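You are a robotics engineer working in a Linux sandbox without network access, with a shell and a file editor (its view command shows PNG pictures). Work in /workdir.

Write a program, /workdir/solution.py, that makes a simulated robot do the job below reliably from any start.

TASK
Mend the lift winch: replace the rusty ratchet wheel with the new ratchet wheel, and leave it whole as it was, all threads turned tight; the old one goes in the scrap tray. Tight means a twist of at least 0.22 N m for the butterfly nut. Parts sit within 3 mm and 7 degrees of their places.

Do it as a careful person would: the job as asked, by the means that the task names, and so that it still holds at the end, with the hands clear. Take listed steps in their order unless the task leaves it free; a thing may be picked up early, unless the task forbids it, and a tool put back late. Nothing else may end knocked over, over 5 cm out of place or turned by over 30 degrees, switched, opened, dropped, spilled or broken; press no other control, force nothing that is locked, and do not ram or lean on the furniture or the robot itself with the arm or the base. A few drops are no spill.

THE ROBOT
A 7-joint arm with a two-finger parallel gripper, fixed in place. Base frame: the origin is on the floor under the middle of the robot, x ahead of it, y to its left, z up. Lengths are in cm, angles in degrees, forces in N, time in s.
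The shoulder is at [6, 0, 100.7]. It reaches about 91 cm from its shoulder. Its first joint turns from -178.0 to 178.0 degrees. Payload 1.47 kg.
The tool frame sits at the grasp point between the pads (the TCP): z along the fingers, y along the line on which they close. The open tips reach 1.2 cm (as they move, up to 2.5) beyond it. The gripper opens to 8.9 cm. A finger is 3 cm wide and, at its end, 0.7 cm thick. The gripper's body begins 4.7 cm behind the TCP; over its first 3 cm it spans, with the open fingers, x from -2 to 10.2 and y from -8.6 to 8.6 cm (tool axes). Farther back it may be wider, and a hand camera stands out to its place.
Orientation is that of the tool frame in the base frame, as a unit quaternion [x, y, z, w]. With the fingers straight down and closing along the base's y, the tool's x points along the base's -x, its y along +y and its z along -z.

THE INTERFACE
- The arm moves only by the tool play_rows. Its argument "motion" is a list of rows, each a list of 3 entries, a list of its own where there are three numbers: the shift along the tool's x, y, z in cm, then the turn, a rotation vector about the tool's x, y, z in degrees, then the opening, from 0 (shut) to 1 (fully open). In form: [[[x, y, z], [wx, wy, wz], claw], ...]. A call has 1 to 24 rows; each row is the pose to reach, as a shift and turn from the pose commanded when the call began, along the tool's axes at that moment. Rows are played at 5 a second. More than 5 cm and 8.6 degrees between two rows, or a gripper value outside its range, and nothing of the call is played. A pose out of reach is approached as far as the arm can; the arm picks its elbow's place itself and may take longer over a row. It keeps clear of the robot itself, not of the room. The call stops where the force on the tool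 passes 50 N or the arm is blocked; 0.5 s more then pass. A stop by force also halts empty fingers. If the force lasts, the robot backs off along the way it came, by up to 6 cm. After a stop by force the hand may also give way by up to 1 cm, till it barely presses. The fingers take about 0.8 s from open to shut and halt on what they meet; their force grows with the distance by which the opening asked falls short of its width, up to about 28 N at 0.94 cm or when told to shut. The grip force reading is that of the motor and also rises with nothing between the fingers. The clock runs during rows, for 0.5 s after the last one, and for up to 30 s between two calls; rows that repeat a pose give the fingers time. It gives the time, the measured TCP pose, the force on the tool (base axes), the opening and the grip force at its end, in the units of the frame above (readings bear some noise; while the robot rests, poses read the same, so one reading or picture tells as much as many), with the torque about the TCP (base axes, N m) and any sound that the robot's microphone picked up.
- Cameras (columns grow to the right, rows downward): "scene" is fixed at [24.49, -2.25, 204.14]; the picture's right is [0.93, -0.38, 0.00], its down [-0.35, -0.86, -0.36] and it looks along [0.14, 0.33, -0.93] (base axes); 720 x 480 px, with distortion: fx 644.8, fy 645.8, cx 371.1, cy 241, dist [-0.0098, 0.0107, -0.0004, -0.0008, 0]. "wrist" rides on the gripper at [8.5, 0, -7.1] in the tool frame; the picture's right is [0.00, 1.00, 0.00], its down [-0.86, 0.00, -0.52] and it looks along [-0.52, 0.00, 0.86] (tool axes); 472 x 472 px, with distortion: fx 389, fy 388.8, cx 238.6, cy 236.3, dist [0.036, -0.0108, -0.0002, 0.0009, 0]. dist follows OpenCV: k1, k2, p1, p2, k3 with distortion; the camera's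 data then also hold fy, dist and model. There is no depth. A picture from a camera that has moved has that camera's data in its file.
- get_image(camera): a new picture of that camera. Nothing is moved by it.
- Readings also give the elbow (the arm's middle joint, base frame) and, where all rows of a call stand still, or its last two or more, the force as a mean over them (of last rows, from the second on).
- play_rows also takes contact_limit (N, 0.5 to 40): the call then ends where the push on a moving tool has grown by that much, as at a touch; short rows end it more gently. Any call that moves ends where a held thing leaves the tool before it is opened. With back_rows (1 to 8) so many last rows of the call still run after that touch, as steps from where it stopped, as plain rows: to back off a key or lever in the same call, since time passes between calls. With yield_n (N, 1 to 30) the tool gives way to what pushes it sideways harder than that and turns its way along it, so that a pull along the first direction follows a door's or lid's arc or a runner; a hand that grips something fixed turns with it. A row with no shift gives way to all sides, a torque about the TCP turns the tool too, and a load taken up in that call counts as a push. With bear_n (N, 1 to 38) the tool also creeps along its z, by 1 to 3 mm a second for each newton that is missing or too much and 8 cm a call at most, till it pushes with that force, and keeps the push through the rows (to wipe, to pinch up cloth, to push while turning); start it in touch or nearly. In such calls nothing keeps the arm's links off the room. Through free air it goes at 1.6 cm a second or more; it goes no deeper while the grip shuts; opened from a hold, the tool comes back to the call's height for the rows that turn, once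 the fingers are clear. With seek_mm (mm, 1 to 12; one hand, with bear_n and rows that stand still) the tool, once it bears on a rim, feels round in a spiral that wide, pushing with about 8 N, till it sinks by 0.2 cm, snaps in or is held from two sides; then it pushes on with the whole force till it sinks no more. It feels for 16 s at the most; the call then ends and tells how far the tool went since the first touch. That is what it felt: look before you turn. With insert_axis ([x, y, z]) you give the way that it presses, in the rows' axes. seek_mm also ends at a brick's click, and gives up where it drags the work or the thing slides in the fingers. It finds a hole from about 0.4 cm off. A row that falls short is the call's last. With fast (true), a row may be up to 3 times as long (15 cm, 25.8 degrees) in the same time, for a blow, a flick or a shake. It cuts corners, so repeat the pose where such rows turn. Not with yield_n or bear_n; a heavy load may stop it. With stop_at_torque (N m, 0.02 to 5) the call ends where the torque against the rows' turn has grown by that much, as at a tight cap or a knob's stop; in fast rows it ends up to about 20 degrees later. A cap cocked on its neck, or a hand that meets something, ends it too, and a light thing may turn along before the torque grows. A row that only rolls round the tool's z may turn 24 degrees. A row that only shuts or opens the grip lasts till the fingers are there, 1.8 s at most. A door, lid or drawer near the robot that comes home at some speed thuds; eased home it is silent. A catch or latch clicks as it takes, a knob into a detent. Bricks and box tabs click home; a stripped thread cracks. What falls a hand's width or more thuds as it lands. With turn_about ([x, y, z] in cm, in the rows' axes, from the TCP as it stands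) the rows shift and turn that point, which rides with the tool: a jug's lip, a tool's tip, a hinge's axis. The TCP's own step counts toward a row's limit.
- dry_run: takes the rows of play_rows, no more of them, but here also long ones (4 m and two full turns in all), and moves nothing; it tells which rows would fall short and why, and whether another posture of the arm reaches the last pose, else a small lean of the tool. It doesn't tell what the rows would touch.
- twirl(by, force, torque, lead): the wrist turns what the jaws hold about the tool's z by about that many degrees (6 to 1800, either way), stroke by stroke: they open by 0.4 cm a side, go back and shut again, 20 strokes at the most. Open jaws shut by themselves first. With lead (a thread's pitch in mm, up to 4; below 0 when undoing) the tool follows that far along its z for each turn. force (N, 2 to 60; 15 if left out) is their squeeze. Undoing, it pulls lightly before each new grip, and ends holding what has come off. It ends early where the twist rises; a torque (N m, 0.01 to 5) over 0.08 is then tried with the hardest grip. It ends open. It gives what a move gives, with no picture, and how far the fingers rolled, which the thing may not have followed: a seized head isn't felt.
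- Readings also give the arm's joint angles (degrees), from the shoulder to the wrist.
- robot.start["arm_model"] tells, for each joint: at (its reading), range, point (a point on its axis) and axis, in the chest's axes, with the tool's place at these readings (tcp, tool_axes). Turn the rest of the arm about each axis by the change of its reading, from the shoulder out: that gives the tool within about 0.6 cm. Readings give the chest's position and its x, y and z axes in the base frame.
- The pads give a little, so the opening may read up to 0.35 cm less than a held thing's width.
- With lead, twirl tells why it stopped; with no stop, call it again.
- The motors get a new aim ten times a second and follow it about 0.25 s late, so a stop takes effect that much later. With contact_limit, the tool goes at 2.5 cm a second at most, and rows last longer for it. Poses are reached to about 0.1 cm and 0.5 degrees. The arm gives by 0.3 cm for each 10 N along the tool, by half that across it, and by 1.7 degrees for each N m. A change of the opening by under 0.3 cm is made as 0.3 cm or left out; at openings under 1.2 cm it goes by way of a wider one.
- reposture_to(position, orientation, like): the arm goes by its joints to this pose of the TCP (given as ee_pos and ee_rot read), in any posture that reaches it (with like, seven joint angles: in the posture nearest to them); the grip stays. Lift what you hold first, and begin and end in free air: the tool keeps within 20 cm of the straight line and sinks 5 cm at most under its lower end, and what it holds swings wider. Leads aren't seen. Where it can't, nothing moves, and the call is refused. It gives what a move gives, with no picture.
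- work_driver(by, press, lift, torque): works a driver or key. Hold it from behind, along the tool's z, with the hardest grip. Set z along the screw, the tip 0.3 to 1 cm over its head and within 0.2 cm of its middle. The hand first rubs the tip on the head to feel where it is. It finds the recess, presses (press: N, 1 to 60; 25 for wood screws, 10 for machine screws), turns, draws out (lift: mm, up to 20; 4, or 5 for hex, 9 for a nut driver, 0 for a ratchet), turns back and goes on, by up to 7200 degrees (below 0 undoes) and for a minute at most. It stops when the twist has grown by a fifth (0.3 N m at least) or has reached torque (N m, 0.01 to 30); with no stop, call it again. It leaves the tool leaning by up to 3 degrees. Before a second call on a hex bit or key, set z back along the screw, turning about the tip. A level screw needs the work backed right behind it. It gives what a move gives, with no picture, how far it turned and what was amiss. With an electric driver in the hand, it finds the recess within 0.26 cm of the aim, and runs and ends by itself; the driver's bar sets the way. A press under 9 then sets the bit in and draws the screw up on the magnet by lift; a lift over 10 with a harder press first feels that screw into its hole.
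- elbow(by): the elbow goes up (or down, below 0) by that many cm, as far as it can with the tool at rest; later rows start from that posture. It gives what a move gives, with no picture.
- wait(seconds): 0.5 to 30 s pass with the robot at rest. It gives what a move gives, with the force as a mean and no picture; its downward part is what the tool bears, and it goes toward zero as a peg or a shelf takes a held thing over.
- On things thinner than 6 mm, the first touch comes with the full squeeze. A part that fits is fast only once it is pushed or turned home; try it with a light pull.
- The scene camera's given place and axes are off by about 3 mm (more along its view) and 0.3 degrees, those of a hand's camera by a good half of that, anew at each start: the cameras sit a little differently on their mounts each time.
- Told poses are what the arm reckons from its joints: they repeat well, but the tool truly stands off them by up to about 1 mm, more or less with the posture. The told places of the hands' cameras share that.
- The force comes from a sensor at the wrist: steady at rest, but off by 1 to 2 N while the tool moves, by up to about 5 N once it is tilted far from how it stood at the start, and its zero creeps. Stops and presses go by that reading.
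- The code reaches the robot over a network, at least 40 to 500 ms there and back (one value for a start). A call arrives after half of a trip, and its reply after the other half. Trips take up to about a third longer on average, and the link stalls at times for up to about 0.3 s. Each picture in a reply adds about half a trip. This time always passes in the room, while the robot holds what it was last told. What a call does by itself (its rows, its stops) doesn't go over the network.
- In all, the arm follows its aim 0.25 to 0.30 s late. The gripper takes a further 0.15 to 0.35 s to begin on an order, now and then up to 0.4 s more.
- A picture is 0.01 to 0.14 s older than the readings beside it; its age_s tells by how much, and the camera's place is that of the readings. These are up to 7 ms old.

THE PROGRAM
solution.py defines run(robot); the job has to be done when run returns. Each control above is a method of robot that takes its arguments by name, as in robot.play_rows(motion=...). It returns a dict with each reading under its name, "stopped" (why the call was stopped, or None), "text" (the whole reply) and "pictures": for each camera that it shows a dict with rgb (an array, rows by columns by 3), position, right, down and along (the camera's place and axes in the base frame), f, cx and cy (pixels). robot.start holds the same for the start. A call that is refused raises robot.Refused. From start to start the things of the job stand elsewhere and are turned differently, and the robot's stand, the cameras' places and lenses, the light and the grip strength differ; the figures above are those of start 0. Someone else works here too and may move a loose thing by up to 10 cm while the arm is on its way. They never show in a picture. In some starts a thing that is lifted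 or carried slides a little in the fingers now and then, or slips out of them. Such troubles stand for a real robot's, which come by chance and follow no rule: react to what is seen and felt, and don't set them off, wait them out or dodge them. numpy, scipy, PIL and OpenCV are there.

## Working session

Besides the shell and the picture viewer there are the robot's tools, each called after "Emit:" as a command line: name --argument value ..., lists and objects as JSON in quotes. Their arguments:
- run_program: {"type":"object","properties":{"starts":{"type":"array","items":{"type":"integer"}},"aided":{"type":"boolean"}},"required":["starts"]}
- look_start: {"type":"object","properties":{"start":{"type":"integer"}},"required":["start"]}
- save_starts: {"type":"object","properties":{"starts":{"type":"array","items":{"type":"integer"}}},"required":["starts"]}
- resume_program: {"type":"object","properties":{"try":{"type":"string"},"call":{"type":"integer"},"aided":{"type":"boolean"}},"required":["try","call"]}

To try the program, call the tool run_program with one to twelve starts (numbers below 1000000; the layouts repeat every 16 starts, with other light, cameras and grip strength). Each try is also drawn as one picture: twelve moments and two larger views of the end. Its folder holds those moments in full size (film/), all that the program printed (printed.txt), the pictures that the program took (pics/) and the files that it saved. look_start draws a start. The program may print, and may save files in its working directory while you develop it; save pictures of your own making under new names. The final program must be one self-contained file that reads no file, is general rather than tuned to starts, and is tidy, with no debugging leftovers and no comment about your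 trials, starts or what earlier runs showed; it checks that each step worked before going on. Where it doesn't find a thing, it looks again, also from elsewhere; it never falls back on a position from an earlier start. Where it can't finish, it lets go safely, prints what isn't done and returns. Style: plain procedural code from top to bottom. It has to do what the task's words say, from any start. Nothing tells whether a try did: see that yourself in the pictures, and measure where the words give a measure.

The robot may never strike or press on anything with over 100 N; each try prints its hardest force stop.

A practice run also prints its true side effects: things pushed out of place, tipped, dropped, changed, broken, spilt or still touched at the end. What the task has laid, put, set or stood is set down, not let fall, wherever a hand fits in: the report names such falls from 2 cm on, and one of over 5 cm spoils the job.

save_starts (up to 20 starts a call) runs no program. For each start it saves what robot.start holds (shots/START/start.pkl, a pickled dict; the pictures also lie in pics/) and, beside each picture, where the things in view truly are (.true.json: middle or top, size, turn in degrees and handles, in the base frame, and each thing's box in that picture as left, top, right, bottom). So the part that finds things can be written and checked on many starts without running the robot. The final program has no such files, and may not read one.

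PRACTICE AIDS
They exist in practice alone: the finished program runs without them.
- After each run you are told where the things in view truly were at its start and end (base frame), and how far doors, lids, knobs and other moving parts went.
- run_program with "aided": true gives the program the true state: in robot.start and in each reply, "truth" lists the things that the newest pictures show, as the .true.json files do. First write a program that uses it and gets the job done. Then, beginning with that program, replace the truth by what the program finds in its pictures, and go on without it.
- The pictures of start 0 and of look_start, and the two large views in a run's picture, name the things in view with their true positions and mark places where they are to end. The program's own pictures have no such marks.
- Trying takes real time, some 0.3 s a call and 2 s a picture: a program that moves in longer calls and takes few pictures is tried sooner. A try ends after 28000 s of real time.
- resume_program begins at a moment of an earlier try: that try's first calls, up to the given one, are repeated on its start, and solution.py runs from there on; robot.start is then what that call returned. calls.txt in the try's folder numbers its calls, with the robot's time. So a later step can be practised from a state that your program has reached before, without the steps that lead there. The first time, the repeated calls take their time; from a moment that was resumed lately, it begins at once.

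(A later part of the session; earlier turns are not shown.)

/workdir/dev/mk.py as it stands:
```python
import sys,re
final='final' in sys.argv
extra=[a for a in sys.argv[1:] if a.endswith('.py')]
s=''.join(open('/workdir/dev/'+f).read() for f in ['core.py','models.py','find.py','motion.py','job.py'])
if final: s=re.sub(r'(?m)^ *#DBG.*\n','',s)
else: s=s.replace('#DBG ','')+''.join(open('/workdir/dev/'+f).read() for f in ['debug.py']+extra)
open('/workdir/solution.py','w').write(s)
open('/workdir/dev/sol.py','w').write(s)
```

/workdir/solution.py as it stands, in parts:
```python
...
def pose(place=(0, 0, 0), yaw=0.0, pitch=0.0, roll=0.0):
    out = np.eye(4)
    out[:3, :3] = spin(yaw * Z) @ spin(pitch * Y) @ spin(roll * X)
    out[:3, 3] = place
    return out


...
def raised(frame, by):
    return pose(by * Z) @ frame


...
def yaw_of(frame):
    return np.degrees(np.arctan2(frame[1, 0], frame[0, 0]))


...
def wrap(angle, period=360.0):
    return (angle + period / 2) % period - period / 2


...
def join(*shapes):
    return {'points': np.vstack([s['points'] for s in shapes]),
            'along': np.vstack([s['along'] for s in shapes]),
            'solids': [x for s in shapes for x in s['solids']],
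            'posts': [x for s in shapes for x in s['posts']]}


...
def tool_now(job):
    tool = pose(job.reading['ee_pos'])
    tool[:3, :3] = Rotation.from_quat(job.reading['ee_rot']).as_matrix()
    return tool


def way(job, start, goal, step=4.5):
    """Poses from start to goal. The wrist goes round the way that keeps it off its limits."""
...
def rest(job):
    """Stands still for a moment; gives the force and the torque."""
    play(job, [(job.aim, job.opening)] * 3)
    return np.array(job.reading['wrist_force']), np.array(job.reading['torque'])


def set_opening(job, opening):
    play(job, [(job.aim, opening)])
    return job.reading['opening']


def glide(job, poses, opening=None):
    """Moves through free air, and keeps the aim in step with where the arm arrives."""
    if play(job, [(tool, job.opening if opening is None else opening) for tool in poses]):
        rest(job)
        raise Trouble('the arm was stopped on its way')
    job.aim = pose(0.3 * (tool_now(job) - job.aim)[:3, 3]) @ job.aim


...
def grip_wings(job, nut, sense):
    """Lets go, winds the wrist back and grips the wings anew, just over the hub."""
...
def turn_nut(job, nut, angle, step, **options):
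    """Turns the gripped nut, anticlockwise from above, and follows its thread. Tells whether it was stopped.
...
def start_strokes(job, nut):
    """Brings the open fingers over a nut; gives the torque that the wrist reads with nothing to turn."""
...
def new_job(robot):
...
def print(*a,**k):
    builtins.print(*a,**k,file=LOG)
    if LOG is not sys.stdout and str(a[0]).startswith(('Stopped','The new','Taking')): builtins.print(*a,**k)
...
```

```bash
cd /workdir; sed -n '111,135p;166,182p' runs/040_start101/log.txt | cut -c1-250; echo ....; sed -n '222,232p' runs/040_start101/log.txt | cut -c1-250; echo; sed -n 85,104p runs/040_start111/log.txt | cut -c1-250; tail -n 12 <(grep -n "load=ratchet guard" runs/040_start111/plays.txt) | cut -c1-220
```

```text
DROP ratchet guard [-32.3   9.5   8.1] plain 563.2
Beginning the step anew: the ratchet guard slipped out of the fingers.
   [v25] t=571.0
hunt ratchet guard [24.74 59.67 74.01] ypr [-66.7   0.    0. ] 0.99 [([25.4, 58.3, 74.9], -67.0, 0)]
   [v26] t=576.0
hunt ratchet guard [24.73 59.65 74.01] ypr [-66.8   0.    0. ] 0.97 [([25.4, 58.3, 74.9], -67.0, 0)]
   [v27] t=581.0
hunt ratchet guard [24.74 59.69 74.01] ypr [-66.7   0.    0. ] 0.9 [([25.4, 58.3, 74.9], -67.0, 0)]
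askew ratchet guard [24.75 59.67 74.02] ypr [-66.7   0.    0.4] 0.96 [([25.4, 58.3, 74.9], -67.0, 0)]
   [v28] t=592.3
close ratchet guard 0 [24.76 59.68 74.01] ypr [-66.8   0.    0. ] 0.98 [([25.4, 58.3, 74.9], -67.0, 0)]
draw ratchet guard t=601.2 p=[25.39,58.16,76.45] yaw=-67.0 F=[-0.2,0.4,-0.1] T=[-0.02,-0.05,0.01] op=5.79 j=[75,42,-5,91,4,47,136]
DROP ratchet guard [-29.3   9.5   8.2] plain 605.1
   !! 609.0 heard: thud
Beginning the step anew: the ratchet guard slipped out of the fingers.
   [v29] t=612.9
hunt ratchet guard [23.84 46.14 74.01] ypr [135.   0.   0.] 0.73 [([22.5, 47.6, 74.9], -45.0, 180)]
   [v30] t=618.0
hunt ratchet guard [21.29 48.65 74.01] ypr [-45.2   0.    0. ] 0.74 [([22.5, 47.6, 74.9], -45.0, 180)]
   [v31] t=622.9
hunt ratchet guard [23.33 46.66 74.01] ypr [135.   0.   0.] 0.71 [([22.5, 47.6, 74.9], -45.0, 180)]
askew ratchet guard [21.3  48.69 75.95] ypr [ -44.9   -0.4 -180. ] 0.86 [([22.5, 47.6, 74.9], -45.0, 180)]
pinch ratchet guard [22.46 47.54 76.61] ypr [135.1  25.  180. ] 5.81 in hand [1.02 0.   2.17] [  0.  105.4] 94 [-0. -0.  1.]
   [v32] t=635.8
close ratchet guard 4 [21.31 48.69 75.93] ypr [ -45.1    0.  -179.8] 0.85 [([22.5, 47.6, 74.9], -45.0, 180)]
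===== install guard's nut 763.9
   [v42] t=770.0
close guard's nut 0 [22.4  49.16 74.01] ypr [-136.6    0.     0. ] 0.0 [([-39.2, 19.7, 0.7], 169.0, 122), ([40.7, 51.3, 75.0], 130.0, 0)]
   [v43] t=774.7
hunt guard's nut None 0.0 [([-39.2, 19.7, 0.7], 169.0, 122), ([40.7, 51.3, 75.0], 130.0, 0)]
   [v44] t=779.8
hunt guard's nut None 0.0 [([-39.2, 19.7, 0.7], 169.0, 122), ([40.7, 51.3, 75.0], 130.0, 0)]
   [v45] t=784.3
hunt guard's nut [47.24 20.51 74.01] ypr [90.3  0.   0. ] 0.53 [([-39.2, 19.7, 0.7], 169.0, 122), ([40.7, 51.3, 75.0], 130.0, 0)]
askew guard's nut [47.03 20.39 73.79] ypr [91.2 -5.3 13.7] 0.6 [([-39.2, 19.7, 0.7], 169.0, 122), ([40.7, 51.3, 75.0], 130.0, 0)]
pinch guard's nut [47.75 21.36 77.51] ypr [-85.4 -11.8 169.8] 0.4 in hand [0.48 0.03 2.79] [0. 0.] -1 [0.17 0.01 0.98]
   [v46] t=796.3
close guard's nut 4 [46.62 20.36 74.36] ypr [97.3  3.1 16.5] 0.14 [([-39.2, 19.7, 0.7], 169.0, 122), ([40.7, 51.3, 75.0], 130.0, 0)]
   [v47] t=802.9
hunt guard's nut None 0.0 [([-39.2, 19.7, 0.7], 169.0, 122), ([40.7, 51.3, 75.0], 130.0, 0)]
   [v48] t=807.8
hunt guard's nut None 0.0 [([-39.2, 19.7, 0.7], 169.0, 122), ([40.7, 51.3, 75.0], 130.0, 0)]
....
hunt guard's nut [35.08 37.82 74.01] ypr [-147.9    0.     0. ] 0.5 [([-39.2, 19.7, 0.7], 169.0, 122), ([40.7, 51.3, 75.0], 130.0, 0)]
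   [v66] t=905.3
hunt guard's nut None 0.0 [([-39.2, 19.7, 0.7], 169.0, 122), ([40.7, 51.3, 75.0], 130.0, 0)]
   [v67] t=909.7
hunt guard's nut None 0.0 [([-39.2, 19.7, 0.7], 169.0, 122), ([40.7, 51.3, 75.0], 130.0, 0)]
askew guard's nut [34.89 37.53 73.91] ypr [-141.3  -16.3    8.7] 0.6 [([-39.2, 19.7, 0.7], 169.0, 122), ([40.7, 51.3, 75.0], 130.0, 0)]
pinch guard's nut [34.61 38.46 76.89] ypr [128.7   0.  180. ] 3.68 in hand [-0.72 -0.03  1.86] [0.3 2.1] -8 [-0. -0.  1.]
   [v68] t=915.0
close guard's nut 4 [35.84 36.74 74.58] ypr [-142.6  -10.3   36. ] 0.31 [([-39.2, 19.7, 0.7], 169.0, 122), ([40.7, 51.3, 75.0], 130.0, 0)]
   [v69] t=922.9
hunt guard's nut None 0.0 [([-39.2, 19.7, 0.7], 169.0, 122), ([40.7, 51.3, 75.0], 130.0, 0)]

DROP ratchet guard [-3.5  4.  11.7] plain 388.1
Beginning the step anew: the ratchet guard slipped out of the fingers.
   [v18] t=394.9
hunt ratchet guard [75.94  1.62 73.93] ypr [77.5  0.   0. ] 0.77 [([76.3, 2.9, 74.9], -103.0, 180)]
   [v19] t=398.8
hunt ratchet guard [76.68  4.77 73.93] ypr [-102.6    0.     0. ] 0.78 [([76.3, 2.9, 74.9], -103.0, 180)]
   [v20] t=402.8
hunt ratchet guard [76.51  3.97 73.93] ypr [-102.5    0.     0. ] 0.68 [([76.3, 2.9, 74.9], -103.0, 180)]
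askew ratchet guard [76.62  4.47 75.79] ypr [-102.5    0.2  179.6] 0.9 [([76.3, 2.9, 74.9], -103.0, 180)]
pinch ratchet guard [76.33  3.19 76.83] ypr [-102.5   25.  -180. ] 5.81 in hand [1.45 0.01 2.41] [  0.  105.2] 96 [ 0. -0.  1.]
   [v21] t=415.1
close ratchet guard 4 [76.6   4.46 75.81] ypr [-102.4    0.3  179.9] 0.85 [([76.3, 2.9, 74.9], -103.0, 180)]
draw ratchet guard t=424.1 p=[76.3,3.24,76.85] yaw=-102.5 F=[-0.1,-0.3,0.5] T=[0.05,-0.1,-0.07] op=5.8 j=[-3,59,-2,62,32,58,82]
DROP ratchet guard [-19.5  -6.3  11.6] pinch 430.5
   !! 436.4 heard: thud, thud
Beginning the step anew: the ratchet guard slipped out of the fingers.
   [v22] t=440.6
hunt ratchet guard [49.98 13.18 73.93] ypr [-90.1   0.    0. ] 0.08 [([36.2, 8.9, 0.9], -32.0, 180)]
   [v23] t=444.6
hunt ratchet guard [63.68 19.19 73.93] ypr [125.3   0.    0. ] 0.04 [([36.2, 8.9, 0.9], -32.0, 180)]
113:21 {} t=309.6 p=[63.93,34.49,82.39] yaw=90.0 F=[-0.2,-0.3,-1.3] T=[0.04,-0.03,-0.01] op=5.8 j=[21,51,16,67,-14,64,-52] err=[ 0.03 -0.   -0.01] load=ratchet guard []
114:2 {} t=310.8 p=[63.84,34.39,79.27] yaw=90.0 F=[-0.7,-0.3,-1.6] T=[0.05,-0.09,-0.01] op=5.8 j=[20,53,16,69,-15,60,-52] err=[-0.06  0.03 -0.07] load=ratchet guard []
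115:13 {'contact_limit': 3.5} t=313.9 p=[63.9,34.4,76.41] yaw=90.0 F=[-0.3,-0.4,-1.4] T=[0.05,-0.03,0.01] op=5.8 j=[21,55,16,69,-15,57,-52] err=[0. 0. 0.] load=ratchet guard ["stopped in row 13: the force on the tool cha
150:3 {} t=380.8 p=[63.89,34.56,76.33] yaw=90.2 F=[-0.7,-0.5,0.7] T=[-0.03,-0.08,-0.02] op=5.8 j=[20,56,18,68,-17,58,-51] err=[-0.02 -0.   -0.05] load=ratchet guard ['mean force: [-0.46, -0.42, 0.58]']
151:5 {'contact_limit': 9} t=382.4 p=[63.9,34.56,78.36] yaw=90.2 F=[-0.6,-0.4,-1.7] T=[0.06,-0.07,0.0] op=5.8 j=[20,54,18,68,-17,60,-51] err=[-0.01  0.   -0.02] load=ratchet guard []
152:4 {} t=383.9 p=[63.94,34.54,83.9] yaw=90.2 F=[-0.2,-0.1,-1.7] T=[0.0,-0.01,-0.02] op=5.8 j=[20,50,19,66,-16,66,-52] err=[ 0.03 -0.02 -0.03] load=ratchet guard []
153:18 {} t=388.1 p=[73.01,7.33,88.61] yaw=90.2 F=[-0.2,-0.3,-1.4] T=[0.05,-0.01,0.0] op=5.8 j=[-3,48,17,62,-13,72,-78] err=[ 0.06 -0.08  0.07] load=ratchet guard []
154:10 {} t=392.1 p=[67.66,2.79,87.87] yaw=90.2 F=[-0.5,-0.2,0.3] T=[0.02,-0.06,-0.01] op=0.0 j=[-11,34,17,86,-11,62,-81] err=[ 0.03  0.09 -0.  ] load=ratchet guard ['mean force: [-0.54, -0.14, 0.27]']
163:3 {} t=424.1 p=[76.3,3.24,76.85] yaw=-102.5 F=[-0.1,-0.3,0.5] T=[0.05,-0.1,-0.07] op=5.8 j=[-3,59,-2,62,32,58,82] err=[-0.01  0.06  0.01] load=ratchet guard ['mean force: [-0.59, -0.22, 0.53]']
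164:13 {'contact_limit': 9} t=427.3 p=[76.33,3.22,82.36] yaw=-102.4 F=[-0.6,-0.2,-1.3] T=[0.0,-0.08,-0.05] op=5.8 j=[-3,55,-3,62,31,63,84] err=[0.02 0.04 0.02] load=ratchet guard []
165:4 {} t=430.5 p=[76.27,3.2,86.87] yaw=-102.5 F=[-0.5,-0.2,-1.6] T=[0.02,-0.06,-0.05] op=5.8 j=[-3,52,-3,60,30,68,86] err=[-0.04  0.02 -0.06] load=ratchet guard []
166:22 {} t=436.4 p=[57.45,23.48,86.96] yaw=-88.2 F=[-0.2,-0.3,0.3] T=[0.06,0.0,0.03] op=0.0 j=[56,60,-26,60,-25,100,127] err=[-0.03  0.    0.03] load=ratchet guard ['mean force: [-0.21, -0.29, 0.28]', 'heard: thud, thud
```

View /workdir/runs/040_start111/film.png

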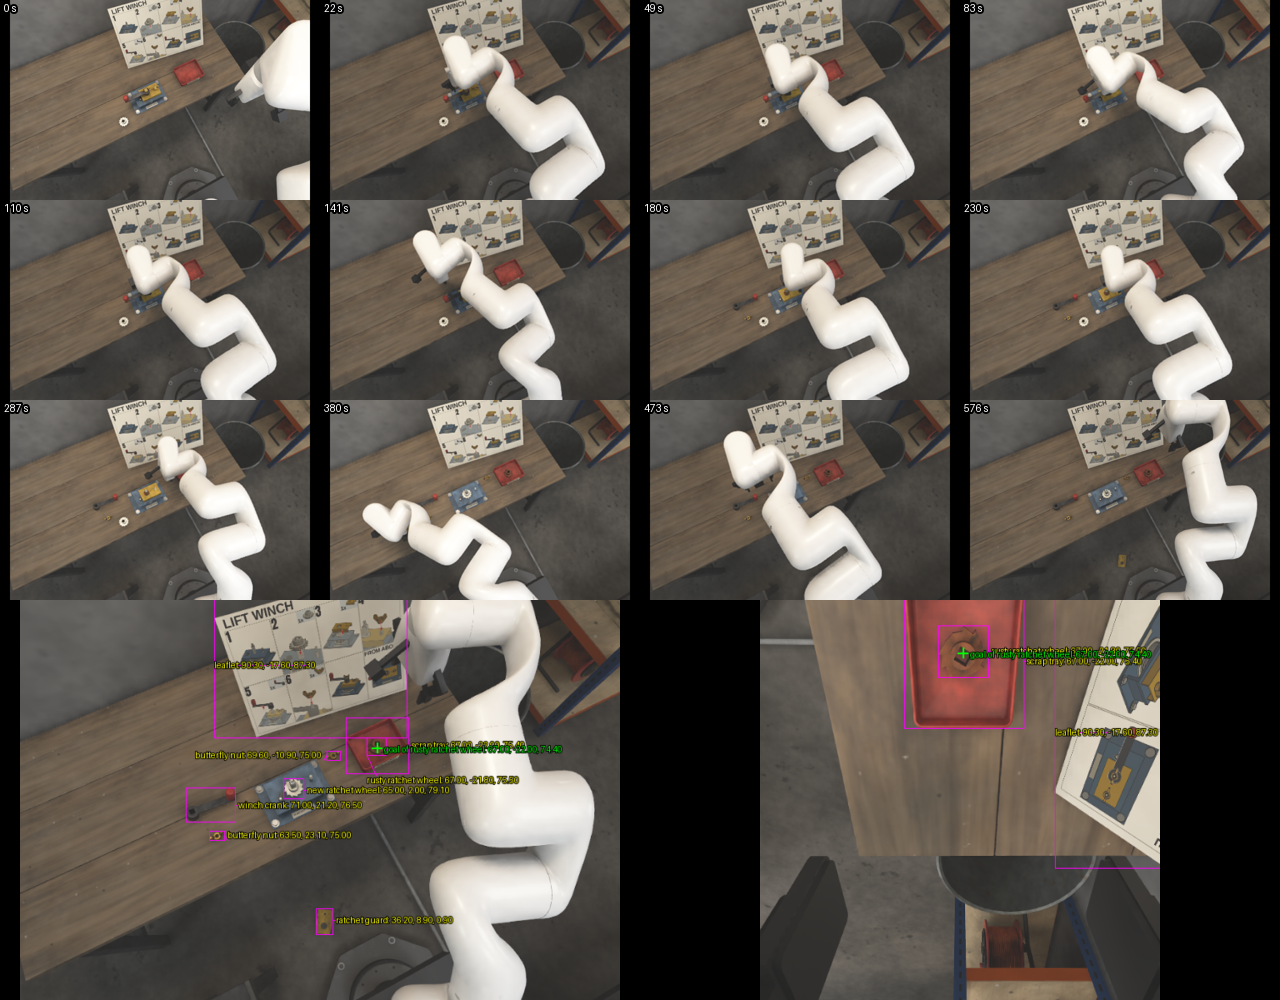

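```bash
cd /workdir/dev; python3 mk.py final; cd ..; grep -c DBG solution.py; awk 'length>120' solution.py | wc -l; grep -n -i "truth\|open(\|pickle\|trial\|debug\|DROP=\|traceback" solution.py; python3 -m pyflakes solution.py 2>&1 | head; python3 -c "import ast;ast.parse(open('solution.py').read())"; wc -l solution.py; sed -n 1,40p solution.py; cp solution.py dev/old/final_run041.py; md5sum solution.py
```

```text
0
0
543:            trials = shaken(thing, np.repeat(frames, 16, axis=0), steps.reshape(-1, 6))
544:            frames = trials[16 * np.arange(len(frames)) + score(trials).reshape(-1, 16).argmax(axis=1)]
python3.13: No module named pyflakes
1786 solution.py
"""Mends the lift winch: takes it apart down to the rusty ratchet wheel, scraps that, fits the new
wheel and builds the winch up again. Lengths are in cm, angles in degrees, forces in N, twists in N m."""
from functools import cache
from types import SimpleNamespace

import cv2
import numpy as np
from scipy.spatial import cKDTree
from scipy.spatial.transform import Rotation

X, Y, Z = np.eye(3)


# ---------------------------------------------------------------- poses
# A pose is a 4 x 4 matrix.

def spin(vector):
    return Rotation.from_rotvec(np.asarray(vector, float), degrees=True).as_matrix()


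def pose(place=(0, 0, 0), yaw=0.0, pitch=0.0, roll=0.0):
    out = np.eye(4)
    out[:3, :3] = spin(yaw * Z) @ spin(pitch * Y) @ spin(roll * X)
    out[:3, 3] = place
    return out


def hand(place, heading=0.0, pitch=0.0):
    """The tool pose with the fingers down and the camera's side toward the heading."""
    return pose(place, heading, pitch, 180)


def raised(frame, by):
    return pose(by * Z) @ frame


def inv(frame):
    return np.linalg.inv(frame)


2de3b56be1c2a3decf45b77343f486b3  solution.py
```

Emit:
run_program --starts '[178,179,180,181,182,183,184,185,186,187,188,189]'

```text
start 178: the program ran to its end; ended at 783 s after 395 calls; force stops 0; side effects: none; picture: runs/041_start178/film.png
truly, at the start (base frame, cm): new ratchet wheel middle [26.8, 48.9, 75.1], turned -24.0 degrees; ratchet guard middle [38.6, 32.1, 78.9], turned -45.0 degrees; winch crank middle [34.2, 36.5, 83.4], turned -45.0 degrees; butterfly nut middle [40.7, 30.0, 80.9], turned -45.0 degrees; butterfly nut middle [37.5, 33.2, 83.9], turned -45.0 degrees; scrap top [55.9, 17.7, 74.4], turned -45.0 degrees; scrap tray middle [55.9, 17.7, 75.4], turned -45.0 degrees
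truly, at the end (base frame, cm): ratchet guard middle [38.6, 32.0, 78.9], turned -45.0 degrees; winch crank middle [34.3, 36.6, 83.4], turned -47.0 degrees; butterfly nut middle [40.7, 30.0, 80.9], turned 2.0 degrees; butterfly nut middle [37.5, 33.2, 83.9], turned 116.0 degrees; scrap tray middle [55.9, 17.7, 75.4], turned -45.0 degrees; leaflet middle [62.1, 52.8, 87.3], turned -41.0 degrees
Beginning the step anew: the crank's nut slipped out of the fingers.
Beginning the step anew: the crank's nut had to be stood up first.
The new wheel is in, the rusty one is in the tray, and both nuts are tight.

start 179: the program ran to its end; ended at 742 s after 349 calls; force stops 0; side effects: none; picture: runs/041_start179/film.png
truly, at the start (base frame, cm): new ratchet wheel middle [23.0, 50.4, 75.1], turned 164.0 degrees; ratchet guard middle [38.6, 39.2, 78.9], turned -45.0 degrees; winch crank middle [34.2, 43.6, 83.4], turned -45.0 degrees; butterfly nut middle [40.7, 37.0, 80.9], turned -45.0 degrees; butterfly nut middle [37.5, 40.3, 83.9], turned -45.0 degrees; scrap top [55.9, 24.7, 74.4], turned -45.0 degrees
truly, at the end (base frame, cm): ratchet guard middle [38.6, 39.3, 78.9], turned -45.0 degrees; winch crank middle [34.3, 43.7, 83.4], turned -47.0 degrees; butterfly nut middle [40.7, 37.0, 80.9], turned -109.0 degrees; butterfly nut middle [37.5, 40.3, 83.9], turned -59.0 degrees; rusty ratchet wheel middle [55.9, 24.7, 75.5], turned -90.0 degrees; scrap top [55.9, 24.7, 74.4], turned -45.0 degrees; leaflet middle [62.9, 55.1, 87.3], turned -43.0 degrees; scrap tray middle [55.9, 24.7, 75.4], turned -45.0 degrees
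The new wheel is in, the rusty one is in the tray, and both nuts are tight.

start 180: the program ran to its end; ended at 781 s after 368 calls; force stops 0; side effects: none; picture: runs/041_start180/film.png
truly, at the start (base frame, cm): new ratchet wheel middle [41.9, 49.6, 75.1], turned -177.0 degrees; ratchet guard middle [45.7, 32.1, 78.9], turned -45.0 degrees; winch crank middle [41.3, 36.5, 83.4], turned -45.0 degrees; butterfly nut middle [47.8, 30.0, 80.9], turned -45.0 degrees; butterfly nut middle [44.6, 33.2, 83.9], turned -45.0 degrees; scrap top [62.9, 17.7, 74.4], turned -45.0 degrees
truly, at the end (base frame, cm): ratchet guard middle [45.7, 32.2, 78.9], turned -45.0 degrees; winch crank middle [41.4, 36.6, 83.4], turned -47.0 degrees; butterfly nut middle [47.8, 30.0, 80.9], turned -118.0 degrees; butterfly nut middle [44.6, 33.2, 83.9], turned 110.0 degrees; rusty ratchet wheel middle [63.0, 17.6, 75.5], turned -90.0 degrees; scrap top [62.9, 17.7, 74.4], turned -45.0 degrees; leaflet middle [71.0, 43.6, 87.3], turned -48.0 degrees; scrap tray middle [62.9, 17.7, 75.4], turned -45.0 degrees
Beginning the step anew: the fingers missed the new wheel.
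The new wheel is in, the rusty one is in the tray, and both nuts are tight.

start 181: the program ran to its end; ended at 708 s after 356 calls; force stops 0; side effects: none; picture: runs/041_start181/film.png
truly, at the start (base frame, cm): new ratchet wheel middle [25.3, 40.5, 75.1], turned 78.0 degrees; ratchet guard middle [42.1, 28.6, 78.9], turned -45.0 degrees; winch crank middle [37.7, 33.0, 83.4], turned -45.0 degrees; butterfly nut middle [44.3, 26.4, 80.9], turned -45.0 degrees; butterfly nut middle [41.0, 29.7, 83.9], turned -45.0 degrees; scrap top [59.4, 14.1, 74.4], turned -45.0 degrees; scrap tray middle [59.4, 14.1, 75.4], turned -45.0 degrees
truly, at the end (base frame, cm): ratchet guard middle [42.1, 28.6, 78.9], turned -45.0 degrees; winch crank middle [37.8, 33.1, 83.4], turned -47.0 degrees; butterfly nut middle [44.3, 26.4, 80.9], turned 58.0 degrees; butterfly nut middle [41.0, 29.7, 83.9], turned 110.0 degrees; rusty ratchet wheel middle [59.4, 14.1, 75.5], turned -75.0 degrees; leaflet middle [71.2, 36.1, 87.3], turned -48.0 degrees; scrap tray middle [59.4, 14.1, 75.4], turned -45.0 degrees
The new wheel is in, the rusty one is in the tray, and both nuts are tight.

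start 182: the program ran to its end; ended at 812 s after 368 calls; force stops 0; side effects: none; picture: runs/041_start182/film.png
truly, at the start (base frame, cm): new ratchet wheel middle [66.3, -17.6, 75.1], turned -78.0 degrees; ratchet guard middle [35.7, -35.1, 78.9], turned -135.0 degrees; winch crank middle [40.1, -30.6, 83.4], turned -135.0 degrees; butterfly nut middle [33.5, -37.2, 80.9], turned -135.0 degrees; butterfly nut middle [36.8, -33.9, 83.9], turned -135.0 degrees; scrap top [21.2, -52.3, 74.4], turned -135.0 degrees; scrap tray middle [21.2, -52.3, 75.4], turned -135.0 degrees
truly, at the end (base frame, cm): ratchet guard middle [35.7, -35.1, 78.9], turned -135.0 degrees; winch crank middle [40.1, -30.7, 83.4], turned -137.0 degrees; butterfly nut middle [33.5, -37.2, 80.9], turned 149.0 degrees; butterfly nut middle [36.8, -33.9, 83.9], turned 21.0 degrees; rusty ratchet wheel middle [21.3, -52.5, 75.5], turned -165.0 degrees; scrap top [21.2, -52.3, 74.4], turned -135.0 degrees; scrap tray middle [21.2, -52.3, 75.4], turned -135.0 degrees; leaflet middle [43.4, -69.6, 87.3], turned -128.0 degrees
Beginning the step anew: the fingers missed the guard's nut.
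The new wheel is in, the rusty one is in the tray, and both nuts are tight.

start 183: the program ran to its end; ended at 840 s after 346 calls; force stops 0; side effects: none; picture: runs/041_start183/film.png
truly, at the start (base frame, cm): new ratchet wheel middle [54.0, 53.1, 75.1], turned 151.0 degrees; ratchet guard middle [49.2, 42.7, 78.9], turned -45.0 degrees; winch crank middle [44.8, 47.1, 83.4], turned -45.0 degrees; butterfly nut middle [51.3, 40.6, 80.9], turned -45.0 degrees; butterfly nut middle [48.1, 43.8, 83.9], turned -45.0 degrees; scrap top [66.5, 28.3, 74.4], turned -45.0 degrees
truly, at the end (base frame, cm): ratchet guard middle [49.2, 42.7, 78.9], turned -45.0 degrees; winch crank middle [44.9, 47.2, 83.4], turned -47.0 degrees; butterfly nut middle [51.3, 40.6, 80.9], turned 64.0 degrees; butterfly nut middle [48.1, 43.8, 83.9], turned -64.0 degrees; rusty ratchet wheel middle [66.5, 28.3, 75.5], turned -75.0 degrees; scrap top [66.5, 28.3, 74.4], turned -45.0 degrees; scrap tray middle [66.5, 28.3, 75.4], turned -45.0 degrees; leaflet middle [75.5, 59.2, 87.3], turned -55.0 degrees
The new wheel is in, the rusty one is in the tray, and both nuts are tight.

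start 184: the program ran to its end; ended at 780 s after 338 calls; force stops 0; side effects: none; picture: runs/041_start184/film.png
truly, at the start (base frame, cm): new ratchet wheel middle [40.7, 45.3, 75.1], turned 134.0 degrees; ratchet guard middle [52.8, 39.2, 78.9], turned -45.0 degrees; winch crank middle [48.3, 43.6, 83.4], turned -45.0 degrees; butterfly nut middle [54.9, 37.0, 80.9], turned -45.0 degrees; butterfly nut middle [51.6, 40.3, 83.9], turned -45.0 degrees; scrap top [70.0, 24.7, 74.4], turned -45.0 degrees
truly, at the end (base frame, cm): ratchet guard middle [52.8, 39.2, 78.9], turned -45.0 degrees; winch crank middle [48.4, 43.7, 83.4], turned -47.0 degrees; butterfly nut middle [54.9, 37.0, 80.9], turned 64.0 degrees; butterfly nut middle [51.6, 40.3, 83.9], turned 111.0 degrees; rusty ratchet wheel middle [69.9, 24.7, 75.5], turned -75.0 degrees; scrap top [70.0, 24.7, 74.4], turned -45.0 degrees; leaflet middle [75.5, 49.1, 87.3], turned -32.0 degrees; scrap tray middle [70.0, 24.7, 75.4], turned -45.0 degrees
The new wheel is in, the rusty one is in the tray, and both nuts are tight.

start 185: the program ran to its end; ended at 1028 s after 463 calls; force stops 0; side effects: none; picture: runs/041_start185/film.png
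truly, at the start (base frame, cm): new ratchet wheel middle [52.4, 44.2, 75.1], turned 89.0 degrees; ratchet guard middle [42.2, 42.7, 78.9], turned -45.0 degrees; winch crank middle [37.7, 47.1, 83.4], turned -45.0 degrees; butterfly nut middle [44.3, 40.6, 80.9], turned -45.0 degrees; butterfly nut middle [41.0, 43.8, 83.9], turned -45.0 degrees; scrap top [59.4, 28.3, 74.4], turned -45.0 degrees; scrap tray middle [59.4, 28.3, 75.4], turned -45.0 degrees
truly, at the end (base frame, cm): ratchet guard middle [42.2, 42.7, 78.9], turned -45.0 degrees; winch crank middle [37.8, 47.2, 83.4], turned -47.0 degrees; butterfly nut middle [44.3, 40.6, 80.9], turned 72.0 degrees; butterfly nut middle [41.0, 43.8, 83.9], turned -59.0 degrees; rusty ratchet wheel middle [59.4, 28.3, 75.5], turned -121.0 degrees; scrap top [59.4, 28.3, 74.4], turned -45.0 degrees; leaflet middle [58.0, 66.4, 87.3], turned -39.0 degrees; scrap tray middle [59.4, 28.3, 75.4], turned -45.0 degrees
Beginning the step anew: the rusty wheel slipped out of the fingers.
Beginning the step anew: the new wheel doesn't go on.
The new wheel is in, the rusty one is in the tray, and both nuts are tight.

start 186: the program ran to its end; ended at 845 s after 400 calls; force stops 0; side effects: none; picture: runs/041_start186/film.png
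truly, at the start (base frame, cm): new ratchet wheel middle [62.6, 6.5, 75.1], turned 143.0 degrees; ratchet guard middle [60.0, -9.6, 78.9], turned -90.0 degrees; winch crank middle [60.0, -3.3, 83.4], turned -90.0 degrees; butterfly nut middle [60.0, -12.6, 80.9], turned -90.0 degrees; butterfly nut middle [60.0, -8.0, 83.9], turned -90.0 degrees; scrap top [62.0, -32.0, 74.4], turned -90.0 degrees
truly, at the end (base frame, cm): ratchet guard middle [60.1, -9.5, 78.9], turned -90.0 degrees; winch crank middle [60.1, -3.4, 83.4], turned -92.0 degrees; butterfly nut middle [60.0, -12.6, 80.9], turned 176.0 degrees; butterfly nut middle [60.0, -8.0, 83.9], turned 61.0 degrees; rusty ratchet wheel middle [61.9, -32.0, 75.5], turned -120.0 degrees; scrap top [62.0, -32.0, 74.4], turned -90.0 degrees; leaflet middle [82.7, -8.1, 87.3], turned -90.0 degrees; scrap tray middle [62.0, -32.0, 75.4], turned -90.0 degrees
Beginning the step anew: the ratchet guard slipped out of the fingers.
Beginning the step anew: the ratchet guard had to be stood up first.
Beginning the step anew: the ratchet guard slipped out of the fingers.
The new wheel is in, the rusty one is in the tray, and both nuts are tight.

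start 187: the program ran to its end; ended at 699 s after 346 calls; force stops 0; side effects: none; picture: runs/041_start187/film.png
truly, at the start (base frame, cm): new ratchet wheel middle [38.7, 51.9, 75.1], turned -96.0 degrees; ratchet guard middle [45.7, 32.1, 78.9], turned -45.0 degrees; winch crank middle [41.3, 36.5, 83.4], turned -45.0 degrees; butterfly nut middle [47.8, 30.0, 80.9], turned -45.0 degrees; butterfly nut middle [44.6, 33.2, 83.9], turned -45.0 degrees; rusty ratchet wheel middle [44.6, 33.2, 79.1], turned -45.0 degrees; scrap top [62.9, 17.7, 74.4], turned -45.0 degrees
truly, at the end (base frame, cm): ratchet guard middle [45.7, 32.0, 78.9], turned -45.0 degrees; winch crank middle [41.4, 36.6, 83.4], turned -47.0 degrees; butterfly nut middle [47.8, 30.0, 80.9], turned 60.0 degrees; butterfly nut middle [44.6, 33.2, 83.9], turned 19.0 degrees; rusty ratchet wheel middle [63.0, 17.7, 75.5], turned -75.0 degrees; scrap top [62.9, 17.7, 74.4], turned -45.0 degrees; scrap tray middle [62.9, 17.7, 75.4], turned -45.0 degrees; leaflet middle [65.4, 56.9, 87.3], turned -48.0 degrees
The new wheel is in, the rusty one is in the tray, and both nuts are tight.

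start 188: the program ran to its end; ended at 730 s after 356 calls; force stops 0; side effects: none; picture: runs/041_start188/film.png
truly, at the start (base frame, cm): new ratchet wheel middle [29.7, 61.1, 75.1], turned -81.0 degrees; ratchet guard middle [49.2, 49.8, 78.9], turned -45.0 degrees; winch crank middle [44.8, 54.2, 83.4], turned -45.0 degrees; butterfly nut middle [51.3, 47.6, 80.9], turned -45.0 degrees; butterfly nut middle [48.1, 50.9, 83.9], turned -45.0 degrees; rusty ratchet wheel middle [48.1, 50.9, 79.1], turned -45.0 degrees; scrap top [66.5, 35.3, 74.4], turned -45.0 degrees
truly, at the end (base frame, cm): ratchet guard middle [49.2, 49.9, 78.9], turned -45.0 degrees; winch crank middle [44.9, 54.3, 83.4], turned -47.0 degrees; butterfly nut middle [51.3, 47.6, 80.9], turned 72.0 degrees; butterfly nut middle [48.1, 50.9, 83.9], turned 120.0 degrees; leaflet middle [70.4, 64.2, 87.3], turned -61.0 degrees; scrap tray middle [66.5, 35.3, 75.4], turned -45.0 degrees
The new wheel is in, the rusty one is in the tray, and both nuts are tight.

start 189: the program ran to its end; ended at 763 s after 336 calls; force stops 0; side effects: none; picture: runs/041_start189/film.png
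truly, at the start (base frame, cm): new ratchet wheel middle [38.3, 39.5, 75.1], turned 51.0 degrees; ratchet guard middle [49.2, 42.7, 78.9], turned -45.0 degrees; winch crank middle [44.8, 47.1, 83.4], turned -45.0 degrees; butterfly nut middle [51.3, 40.6, 80.9], turned -45.0 degrees; butterfly nut middle [48.1, 43.8, 83.9], turned -45.0 degrees; scrap top [66.5, 28.3, 74.4], turned -45.0 degrees
truly, at the end (base frame, cm): ratchet guard middle [49.1, 42.7, 78.9], turned -45.0 degrees; winch crank middle [44.9, 47.2, 83.4], turned -47.0 degrees; butterfly nut middle [51.3, 40.6, 80.9], turned 67.0 degrees; butterfly nut middle [48.1, 43.8, 83.9], turned -64.0 degrees; rusty ratchet wheel middle [66.5, 28.3, 75.5], turned -60.0 degrees; scrap top [66.5, 28.3, 74.4], turned -45.0 degrees; scrap tray middle [66.5, 28.3, 75.4], turned -45.0 degrees; leaflet middle [82.2, 58.3, 87.3], turned -44.0 degrees
The new wheel is in, the rusty one is in the tray, and both nuts are tight.
```

```bash
cd /workdir; ls runs/041_start187 runs/041_start187/pics | head -60; tail -45 runs/041_start187/calls.txt | tr '\n' ';'; echo; echo; sed -n '215,300p' runs/041_start178/calls.txt | tr '\n' ';'; echo; echo;  sed -n '200,300p' runs/041_start182/calls.txt | tr '\n' ';'; ls dev/old; cat runs/041_start187/printed.txt
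```

```text
runs/041_start187:
calls.txt
film
film.png
pics
printed.txt
solution.py

runs/041_start187/pics:
000_scene.json
000_scene.png
000_wrist.json
000_wrist.png
002_scene.json
002_scene.png
007_wrist.json
007_wrist.png
010_wrist.json
010_wrist.png
012_wrist.json
012_wrist.png
015_wrist.json
015_wrist.png
017_wrist.json
017_wrist.png
020_wrist.json
020_wrist.png
078_wrist.json
078_wrist.png
094_wrist.json
094_wrist.png
146_wrist.json
146_wrist.png
160_wrist.json
160_wrist.png
176_wrist.json
176_wrist.png
182_wrist.json
182_wrist.png
184_wrist.json
184_wrist.png
193_wrist.json
193_wrist.png
201_wrist.json
201_wrist.png
204_wrist.json
204_wrist.png
212_wrist.json
212_wrist.png
221_wrist.json
221_wrist.png
223_wrist.json
223_wrist.png
231_wrist.json
231_wrist.png
307_wrist.json
307_wrist.png
309_wrist.json
309_wrist.png
317_wrist.json
302 597.3 s play_rows;303 602.7 s play_rows;304 604.9 s play_rows;305 610.0 s play_rows;306 612.1 s play_rows;307 616.7 s play_rows;308 618.9 s play_rows;309 623.5 s play_rows;310 625.7 s play_rows;311 630.2 s play_rows;312 632.4 s play_rows;313 637.0 s play_rows;314 639.2 s play_rows;315 643.9 s play_rows;316 646.9 s play_rows;317 652.1 s play_rows;318 654.3 s play_rows;319 658.9 s play_rows;320 661.1 s play_rows;321 666.0 s play_rows;322 670.8 s play_rows;323 675.5 s play_rows;324 679.3 s play_rows;325 680.1 s play_rows;326 680.9 s play_rows;327 681.7 s play_rows;328 682.5 s play_rows;329 683.5 s play_rows;330 684.3 s play_rows;331 685.1 s play_rows;332 685.9 s play_rows;333 686.7 s play_rows;334 687.7 s play_rows;335 688.5 s play_rows;336 689.3 s play_rows;337 690.1 s play_rows;338 690.9 s play_rows;339 691.7 s play_rows;340 692.5 s play_rows;341 693.7 s play_rows;342 695.3 s play_rows;343 696.3 s play_rows;344 696.3 s get_image;345 697.6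 s play_rows;346 699.4 s play_rows;

215 466.7 s play_rows;216 468.9 s play_rows;217 473.7 s play_rows;218 475.9 s play_rows;219 480.5 s play_rows;220 482.7 s play_rows;221 487.3 s play_rows;222 489.5 s play_rows;223 494.3 s play_rows;224 496.5 s play_rows;225 501.0 s play_rows;226 505.6 s play_rows;227 510.4 s play_rows;228 513.4 s play_rows;229 514.2 s play_rows;230 515.0 s play_rows;231 515.8 s play_rows;232 516.6 s play_rows;233 517.4 s play_rows;234 518.2 s play_rows;235 519.0 s play_rows;236 519.8 s play_rows;237 520.6 s play_rows;238 521.4 s play_rows;239 522.2 s play_rows;240 523.0 s play_rows;241 523.8 s play_rows;242 524.5 s play_rows;243 525.3 s play_rows;244 526.1 s play_rows;245 526.9 s play_rows;246 527.7 s play_rows;247 528.5 s play_rows;248 529.3 s play_rows;249 530.1 s play_rows;250 531.0 s play_rows;251 531.8 s play_rows;252 532.6 s play_rows;253 533.4 s play_rows;254 534.2 s play_rows;255 535.4 s play_rows;256 536.1 s play_rows;257 537.0 s play_rows;258 537.8 s play_rows;259 539.0 s play_rows;260 540.2 s play_rows;261 541.2 s play_rows;262 541.2 s get_image;263 543.9 s play_rows;264 544.0 s get_image;265 545.2 s play_rows;266 547.0 s play_rows;267 548.4 s play_rows;268 549.6 s play_rows;269 551.2 s play_rows;270 552.6 s play_rows;271 554.4 s play_rows;272 554.5 s get_image;273 556.4 s play_rows;274 557.3 s play_rows;275 558.1 s play_rows;276 561.6 s play_rows;277 562.8 s play_rows;278 562.9 s get_image;279 564.0 s play_rows;280 565.1 s play_rows;281 566.3 s play_rows;282 567.3 s play_rows;283 568.6 s play_rows;284 569.8 s play_rows;285 570.8 s play_rows;286 572.3 s play_rows;287 573.5 s play_rows;288 574.5 s play_rows;289 575.8 s play_rows;290 577.0 s play_rows;291 577.0 s get_image;292 578.1 s play_rows;293 579.4 s play_rows;294 580.6 s play_rows;295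 581.6 s play_rows;296 583.0 s play_rows;297 584.2 s play_rows;298 585.2 s play_rows;299 586.6 s play_rows;300 587.8 s play_rows;

200 469.9 s play_rows;201 471.9 s play_rows;202 473.3 s play_rows;203 474.7 s play_rows;204 476.5 s play_rows;205 478.0 s play_rows;206 483.2 s play_rows;207 483.5 s get_image;208 485.6 s play_rows;209 486.6 s play_rows;210 487.6 s play_rows;211 489.5 s play_rows;212 490.9 s play_rows;213 492.1 s play_rows;214 493.6 s play_rows;215 495.0 s play_rows;216 498.4 s play_rows;217 499.9 s play_rows;218 501.2 s play_rows;219 502.6 s play_rows;220 507.0 s play_rows;221 509.6 s play_rows;222 514.4 s play_rows;223 516.8 s play_rows;224 521.8 s play_rows;225 524.2 s play_rows;226 529.2 s play_rows;227 531.6 s play_rows;228 536.3 s play_rows;229 538.7 s play_rows;230 543.5 s play_rows;231 545.9 s play_rows;232 550.7 s play_rows;233 553.1 s play_rows;234 558.1 s play_rows;235 560.5 s play_rows;236 565.1 s play_rows;237 567.5 s play_rows;238 572.2 s play_rows;239 574.6 s play_rows;240 579.4 s play_rows;241 584.6 s play_rows;242 589.5 s play_rows;243 591.3 s play_rows;244 592.2 s play_rows;245 593.2 s play_rows;246 594.2 s play_rows;247 595.2 s play_rows;248 596.2 s play_rows;249 597.2 s play_rows;250 598.2 s play_rows;251 599.2 s play_rows;252 600.2 s play_rows;253 601.2 s play_rows;254 602.2 s play_rows;255 603.2 s play_rows;256 604.2 s play_rows;257 605.4 s play_rows;258 606.4 s play_rows;259 607.4 s play_rows;260 608.4 s play_rows;261 609.4 s play_rows;262 610.4 s play_rows;263 611.4 s play_rows;264 612.4 s play_rows;265 613.4 s play_rows;266 614.4 s play_rows;267 615.4 s play_rows;268 616.4 s play_rows;269 617.5 s play_rows;270 618.5 s play_rows;271 619.9 s play_rows;272 620.9 s play_rows;273 622.3 s play_rows;274 623.3 s play_rows;275 624.7 s play_rows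;276 625.7 s play_rows;277 627.1 s play_rows;278 628.1 s play_rows;279 629.5 s play_rows;280 630.9 s play_rows;281 632.1 s play_rows;282 632.3 s get_image;283 633.7 s play_rows;284 634.7 s play_rows;285 636.4 s reposture_to;286 640.0 s play_rows;287 640.3 s get_image;288 641.8 s play_rows;289 643.8 s play_rows;290 645.4 s play_rows;291 646.8 s play_rows;292 648.6 s play_rows;293 650.2 s play_rows;294 652.2 s play_rows;295 652.4 s get_image;296 654.6 s play_rows;297 655.6 s play_rows;298 656.6 s play_rows;299 660.4 s play_rows;300 661.8 s play_rows;core.py
e1.py
e2.py
e3.py
e4.py
e5.py
e6.py
exp_common.py
final_run024.py
final_run025.py
final_run041.py
find.py
job.py
job17.py
job_021.py
job_run034.py
lib.py
models.py
motion.py
t1.py
t2.py
t3.py
t4.py
t6.py
t7.py
tools.py
v14
The new wheel is in, the rusty one is in the tray, and both nuts are tight.
```

```bash
cd /workdir/dev; cat > checker2.py <<'E'


def run(robot):
    job = new_job(robot)
    truth = robot.get_image(camera='wrist')['truth']
    nuts = sorted((t for t in truth if 'nut' in t['name']), key=lambda t: t['centre'][2])
    guard = next(t for t in truth if 'guard' in t['name'])
    job.winch = pose([*nuts[1]['centre'][:2], 74], guard['yaw'])
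    for part in job.things[:5]:
        part.frame = job.winch @ part.seat
    for nut, t in ((job.guard_nut, nuts[0]), (job.crank_nut, nuts[1])):
        nut.frame = pose(nut.frame[:3, 3], t['yaw'])
        zero = start_strokes(job, nut)
        grip_wings(job, nut, 1)
        y0, line = yaw_of(tool_now(job)), []
        for _ in range(10):
            turn_nut(job, nut, 1.5, 1.5)
            twist = rest(job)[1][2] - zero
            line.append(f"{wrap(yaw_of(tool_now(job)) - y0):.1f}:{twist:.2f}")
        print(nut.name, t['yaw'], t['foot_top_z'], 'undoing', ' '.join(line))
        set_opening(job, 2.2)
        glide(job, way(job, job.aim, raised(job.aim, 8)))
E
cat old/final_run041.py checker2.py > ../solution.py
```

```text
(no output)
```

Emit:
resume_program --try "041_start187" --call 346 --aided true

```text
start 187: the program ran to its end; ended at 767 s after 59 calls; force stops 0; side effects: none; picture: runs/042_start187/film.png
truly, at the start (base frame, cm): new ratchet wheel middle [38.7, 51.9, 75.1], turned -96.0 degrees; ratchet guard middle [45.7, 32.1, 78.9], turned -45.0 degrees; winch crank middle [41.3, 36.5, 83.4], turned -45.0 degrees; butterfly nut middle [47.8, 30.0, 80.9], turned -45.0 degrees; butterfly nut middle [44.6, 33.2, 83.9], turned -45.0 degrees; rusty ratchet wheel middle [44.6, 33.2, 79.1], turned -45.0 degrees; scrap top [62.9, 17.7, 74.4], turned -45.0 degrees
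truly, at the end (base frame, cm): ratchet guard middle [45.7, 32.0, 78.9], turned -45.0 degrees; winch crank middle [41.2, 36.5, 83.4], turned -44.0 degrees; butterfly nut middle [47.8, 30.0, 80.9], turned 74.0 degrees; butterfly nut middle [44.6, 33.2, 83.9], turned 33.0 degrees; rusty ratchet wheel middle [63.0, 17.7, 75.5], turned -75.0 degrees; scrap top [62.9, 17.7, 74.4], turned -45.0 degrees; scrap tray middle [62.9, 17.7, 75.4], turned -45.0 degrees; leaflet middle [65.4, 56.9, 87.3], turned -48.0 degrees
guard's nut 60.0 [79.9, 82.0] undoing 0.8:-0.36 2.0:-0.52 3.5:-0.60 5.2:-0.52 6.6:-0.53 8.0:-0.39 9.6:-0.49 11.4:-0.34 13.1:-0.37 14.6:-0.39
crank's nut 19.0 [82.8, 84.9] undoing 0.7:-0.28 2.2:-0.30 4.0:-0.29 5.4:-0.30 6.9:-0.29 8.4:-0.27 9.7:-0.27 11.3:-0.24 12.7:-0.23 14.2:-0.22
```

Emit:
resume_program --try "041_start178" --call 395 --aided true

```text
start 178: the program ran to its end; ended at 848 s after 57 calls; force stops 0; side effects: none; picture: runs/043_start178/film.png
truly, at the start (base frame, cm): new ratchet wheel middle [26.8, 48.9, 75.1], turned -24.0 degrees; ratchet guard middle [38.6, 32.1, 78.9], turned -45.0 degrees; winch crank middle [34.2, 36.5, 83.4], turned -45.0 degrees; butterfly nut middle [40.7, 30.0, 80.9], turned -45.0 degrees; butterfly nut middle [37.5, 33.2, 83.9], turned -45.0 degrees; scrap top [55.9, 17.7, 74.4], turned -45.0 degrees; scrap tray middle [55.9, 17.7, 75.4], turned -45.0 degrees
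truly, at the end (base frame, cm): ratchet guard middle [38.6, 32.0, 78.9], turned -45.0 degrees; winch crank middle [34.2, 36.5, 83.4], turned -44.0 degrees; butterfly nut middle [40.7, 30.0, 80.9], turned 16.0 degrees; butterfly nut middle [37.5, 33.2, 83.9], turned 131.0 degrees; leaflet middle [62.1, 52.8, 87.3], turned -41.0 degrees
guard's nut 2.0 [79.9, 82.0] undoing 1.0:-0.33 2.2:-0.54 4.0:-0.55 5.6:-0.54 7.0:-0.46 8.6:-0.46 10.0:-0.37 11.8:-0.43 13.2:-0.33 14.7:-0.26
crank's nut 116.0 [82.8, 84.9] undoing 1.0:-0.29 2.4:-0.28 4.0:-0.29 5.4:-0.30 6.8:-0.29 8.2:-0.27 9.9:-0.25 11.4:-0.24 12.9:-0.23 14.6:-0.20
```

Emit:
resume_program --try "041_start182" --call 368 --aided true

```text
start 182: the program ran to its end; ended at 896 s after 61 calls; force stops 0; side effects: none; picture: runs/044_start182/film.png
truly, at the start (base frame, cm): new ratchet wheel middle [66.3, -17.6, 75.1], turned -78.0 degrees; ratchet guard middle [35.7, -35.1, 78.9], turned -135.0 degrees; winch crank middle [40.1, -30.6, 83.4], turned -135.0 degrees; butterfly nut middle [33.5, -37.2, 80.9], turned -135.0 degrees; butterfly nut middle [36.8, -33.9, 83.9], turned -135.0 degrees; scrap top [21.2, -52.3, 74.4], turned -135.0 degrees; scrap tray middle [21.2, -52.3, 75.4], turned -135.0 degrees
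truly, at the end (base frame, cm): ratchet guard middle [35.7, -35.1, 78.9], turned -135.0 degrees; winch crank middle [40.1, -30.6, 83.4], turned -134.0 degrees; butterfly nut middle [33.5, -37.2, 80.9], turned 163.0 degrees; butterfly nut middle [36.8, -33.9, 83.9], turned 35.0 degrees; rusty ratchet wheel middle [21.3, -52.5, 75.5], turned -165.0 degrees; scrap top [21.2, -52.3, 74.4], turned -135.0 degrees; scrap tray middle [21.2, -52.3, 75.4], turned -135.0 degrees; leaflet middle [43.4, -69.6, 87.3], turned -128.0 degrees
guard's nut 149.0 [79.9, 82.0] undoing 1.1:-0.33 2.0:-0.46 3.4:-0.55 4.8:-0.65 6.6:-0.51 7.9:-0.52 9.4:-0.43 11.4:-0.46 12.9:-0.36 14.5:-0.37
crank's nut 21.0 [82.8, 84.9] undoing 0.8:-0.26 2.6:-0.28 3.7:-0.29 5.3:-0.28 6.7:-0.27 8.5:-0.28 10.0:-0.25 11.7:-0.21 12.8:-0.22 14.4:-0.20
```

```bash
cd /workdir; cp dev/old/final_run041.py solution.py; md5sum solution.py
```

```text
2de3b56be1c2a3decf45b77343f486b3  solution.py
```

```bash
cd /workdir; python3 - <<'E'
import glob, cv2, numpy as np, json, os
tiles=[]
for s in range(178,190):
    d=f'runs/041_start{s}'
    pics=sorted(glob.glob(d+'/pics/*_wrist.png'))
    # the picture with the most light grey in its middle and blue round it, taken after the tray pictures
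    def red(p):
        im=cv2.imread(p).astype(int); b,g,r=im[...,0],im[...,1],im[...,2]
        return ((r>1.7*g)&(r>1.7*b)&(r>70))[150:420,120:350].mean()
    k=max(i for i,p in enumerate(pics) if red(p)>0.25)
    row=[cv2.imread(pics[k])]+[cv2.imread(pics[-1])]
    def yellow(p):
        im=cv2.imread(p).astype(int); b,g,r=im[...,0],im[...,1],im[...,2]
        return ((r>1.8*b)&(g>1.5*b)&(g>80)).mean()
    def blue(p):
        im=cv2.imread(p).astype(int); b,g,r=im[...,0],im[...,1],im[...,2]
        return ((b>1.25*r)&(b>60)).mean()
    c=[p for p in pics[k+1:] if yellow(p)<0.01 and blue(p)>0.08]
    row.insert(1,cv2.imread(c[-1]) if c else np.zeros((472,472,3),np.uint8))
    t=np.hstack([cv2.resize(x,(230,230),interpolation=cv2.INTER_AREA) for x in row])
    cv2.putText(t,str(s),(4,20),0,0.7,(0,255,255),2); tiles.append(t)
cv2.imwrite('dev/final_check.png',np.vstack([np.hstack(tiles[i:i+2]) for i in range(0,12,2)]))
E
```

```text
(no output)
```

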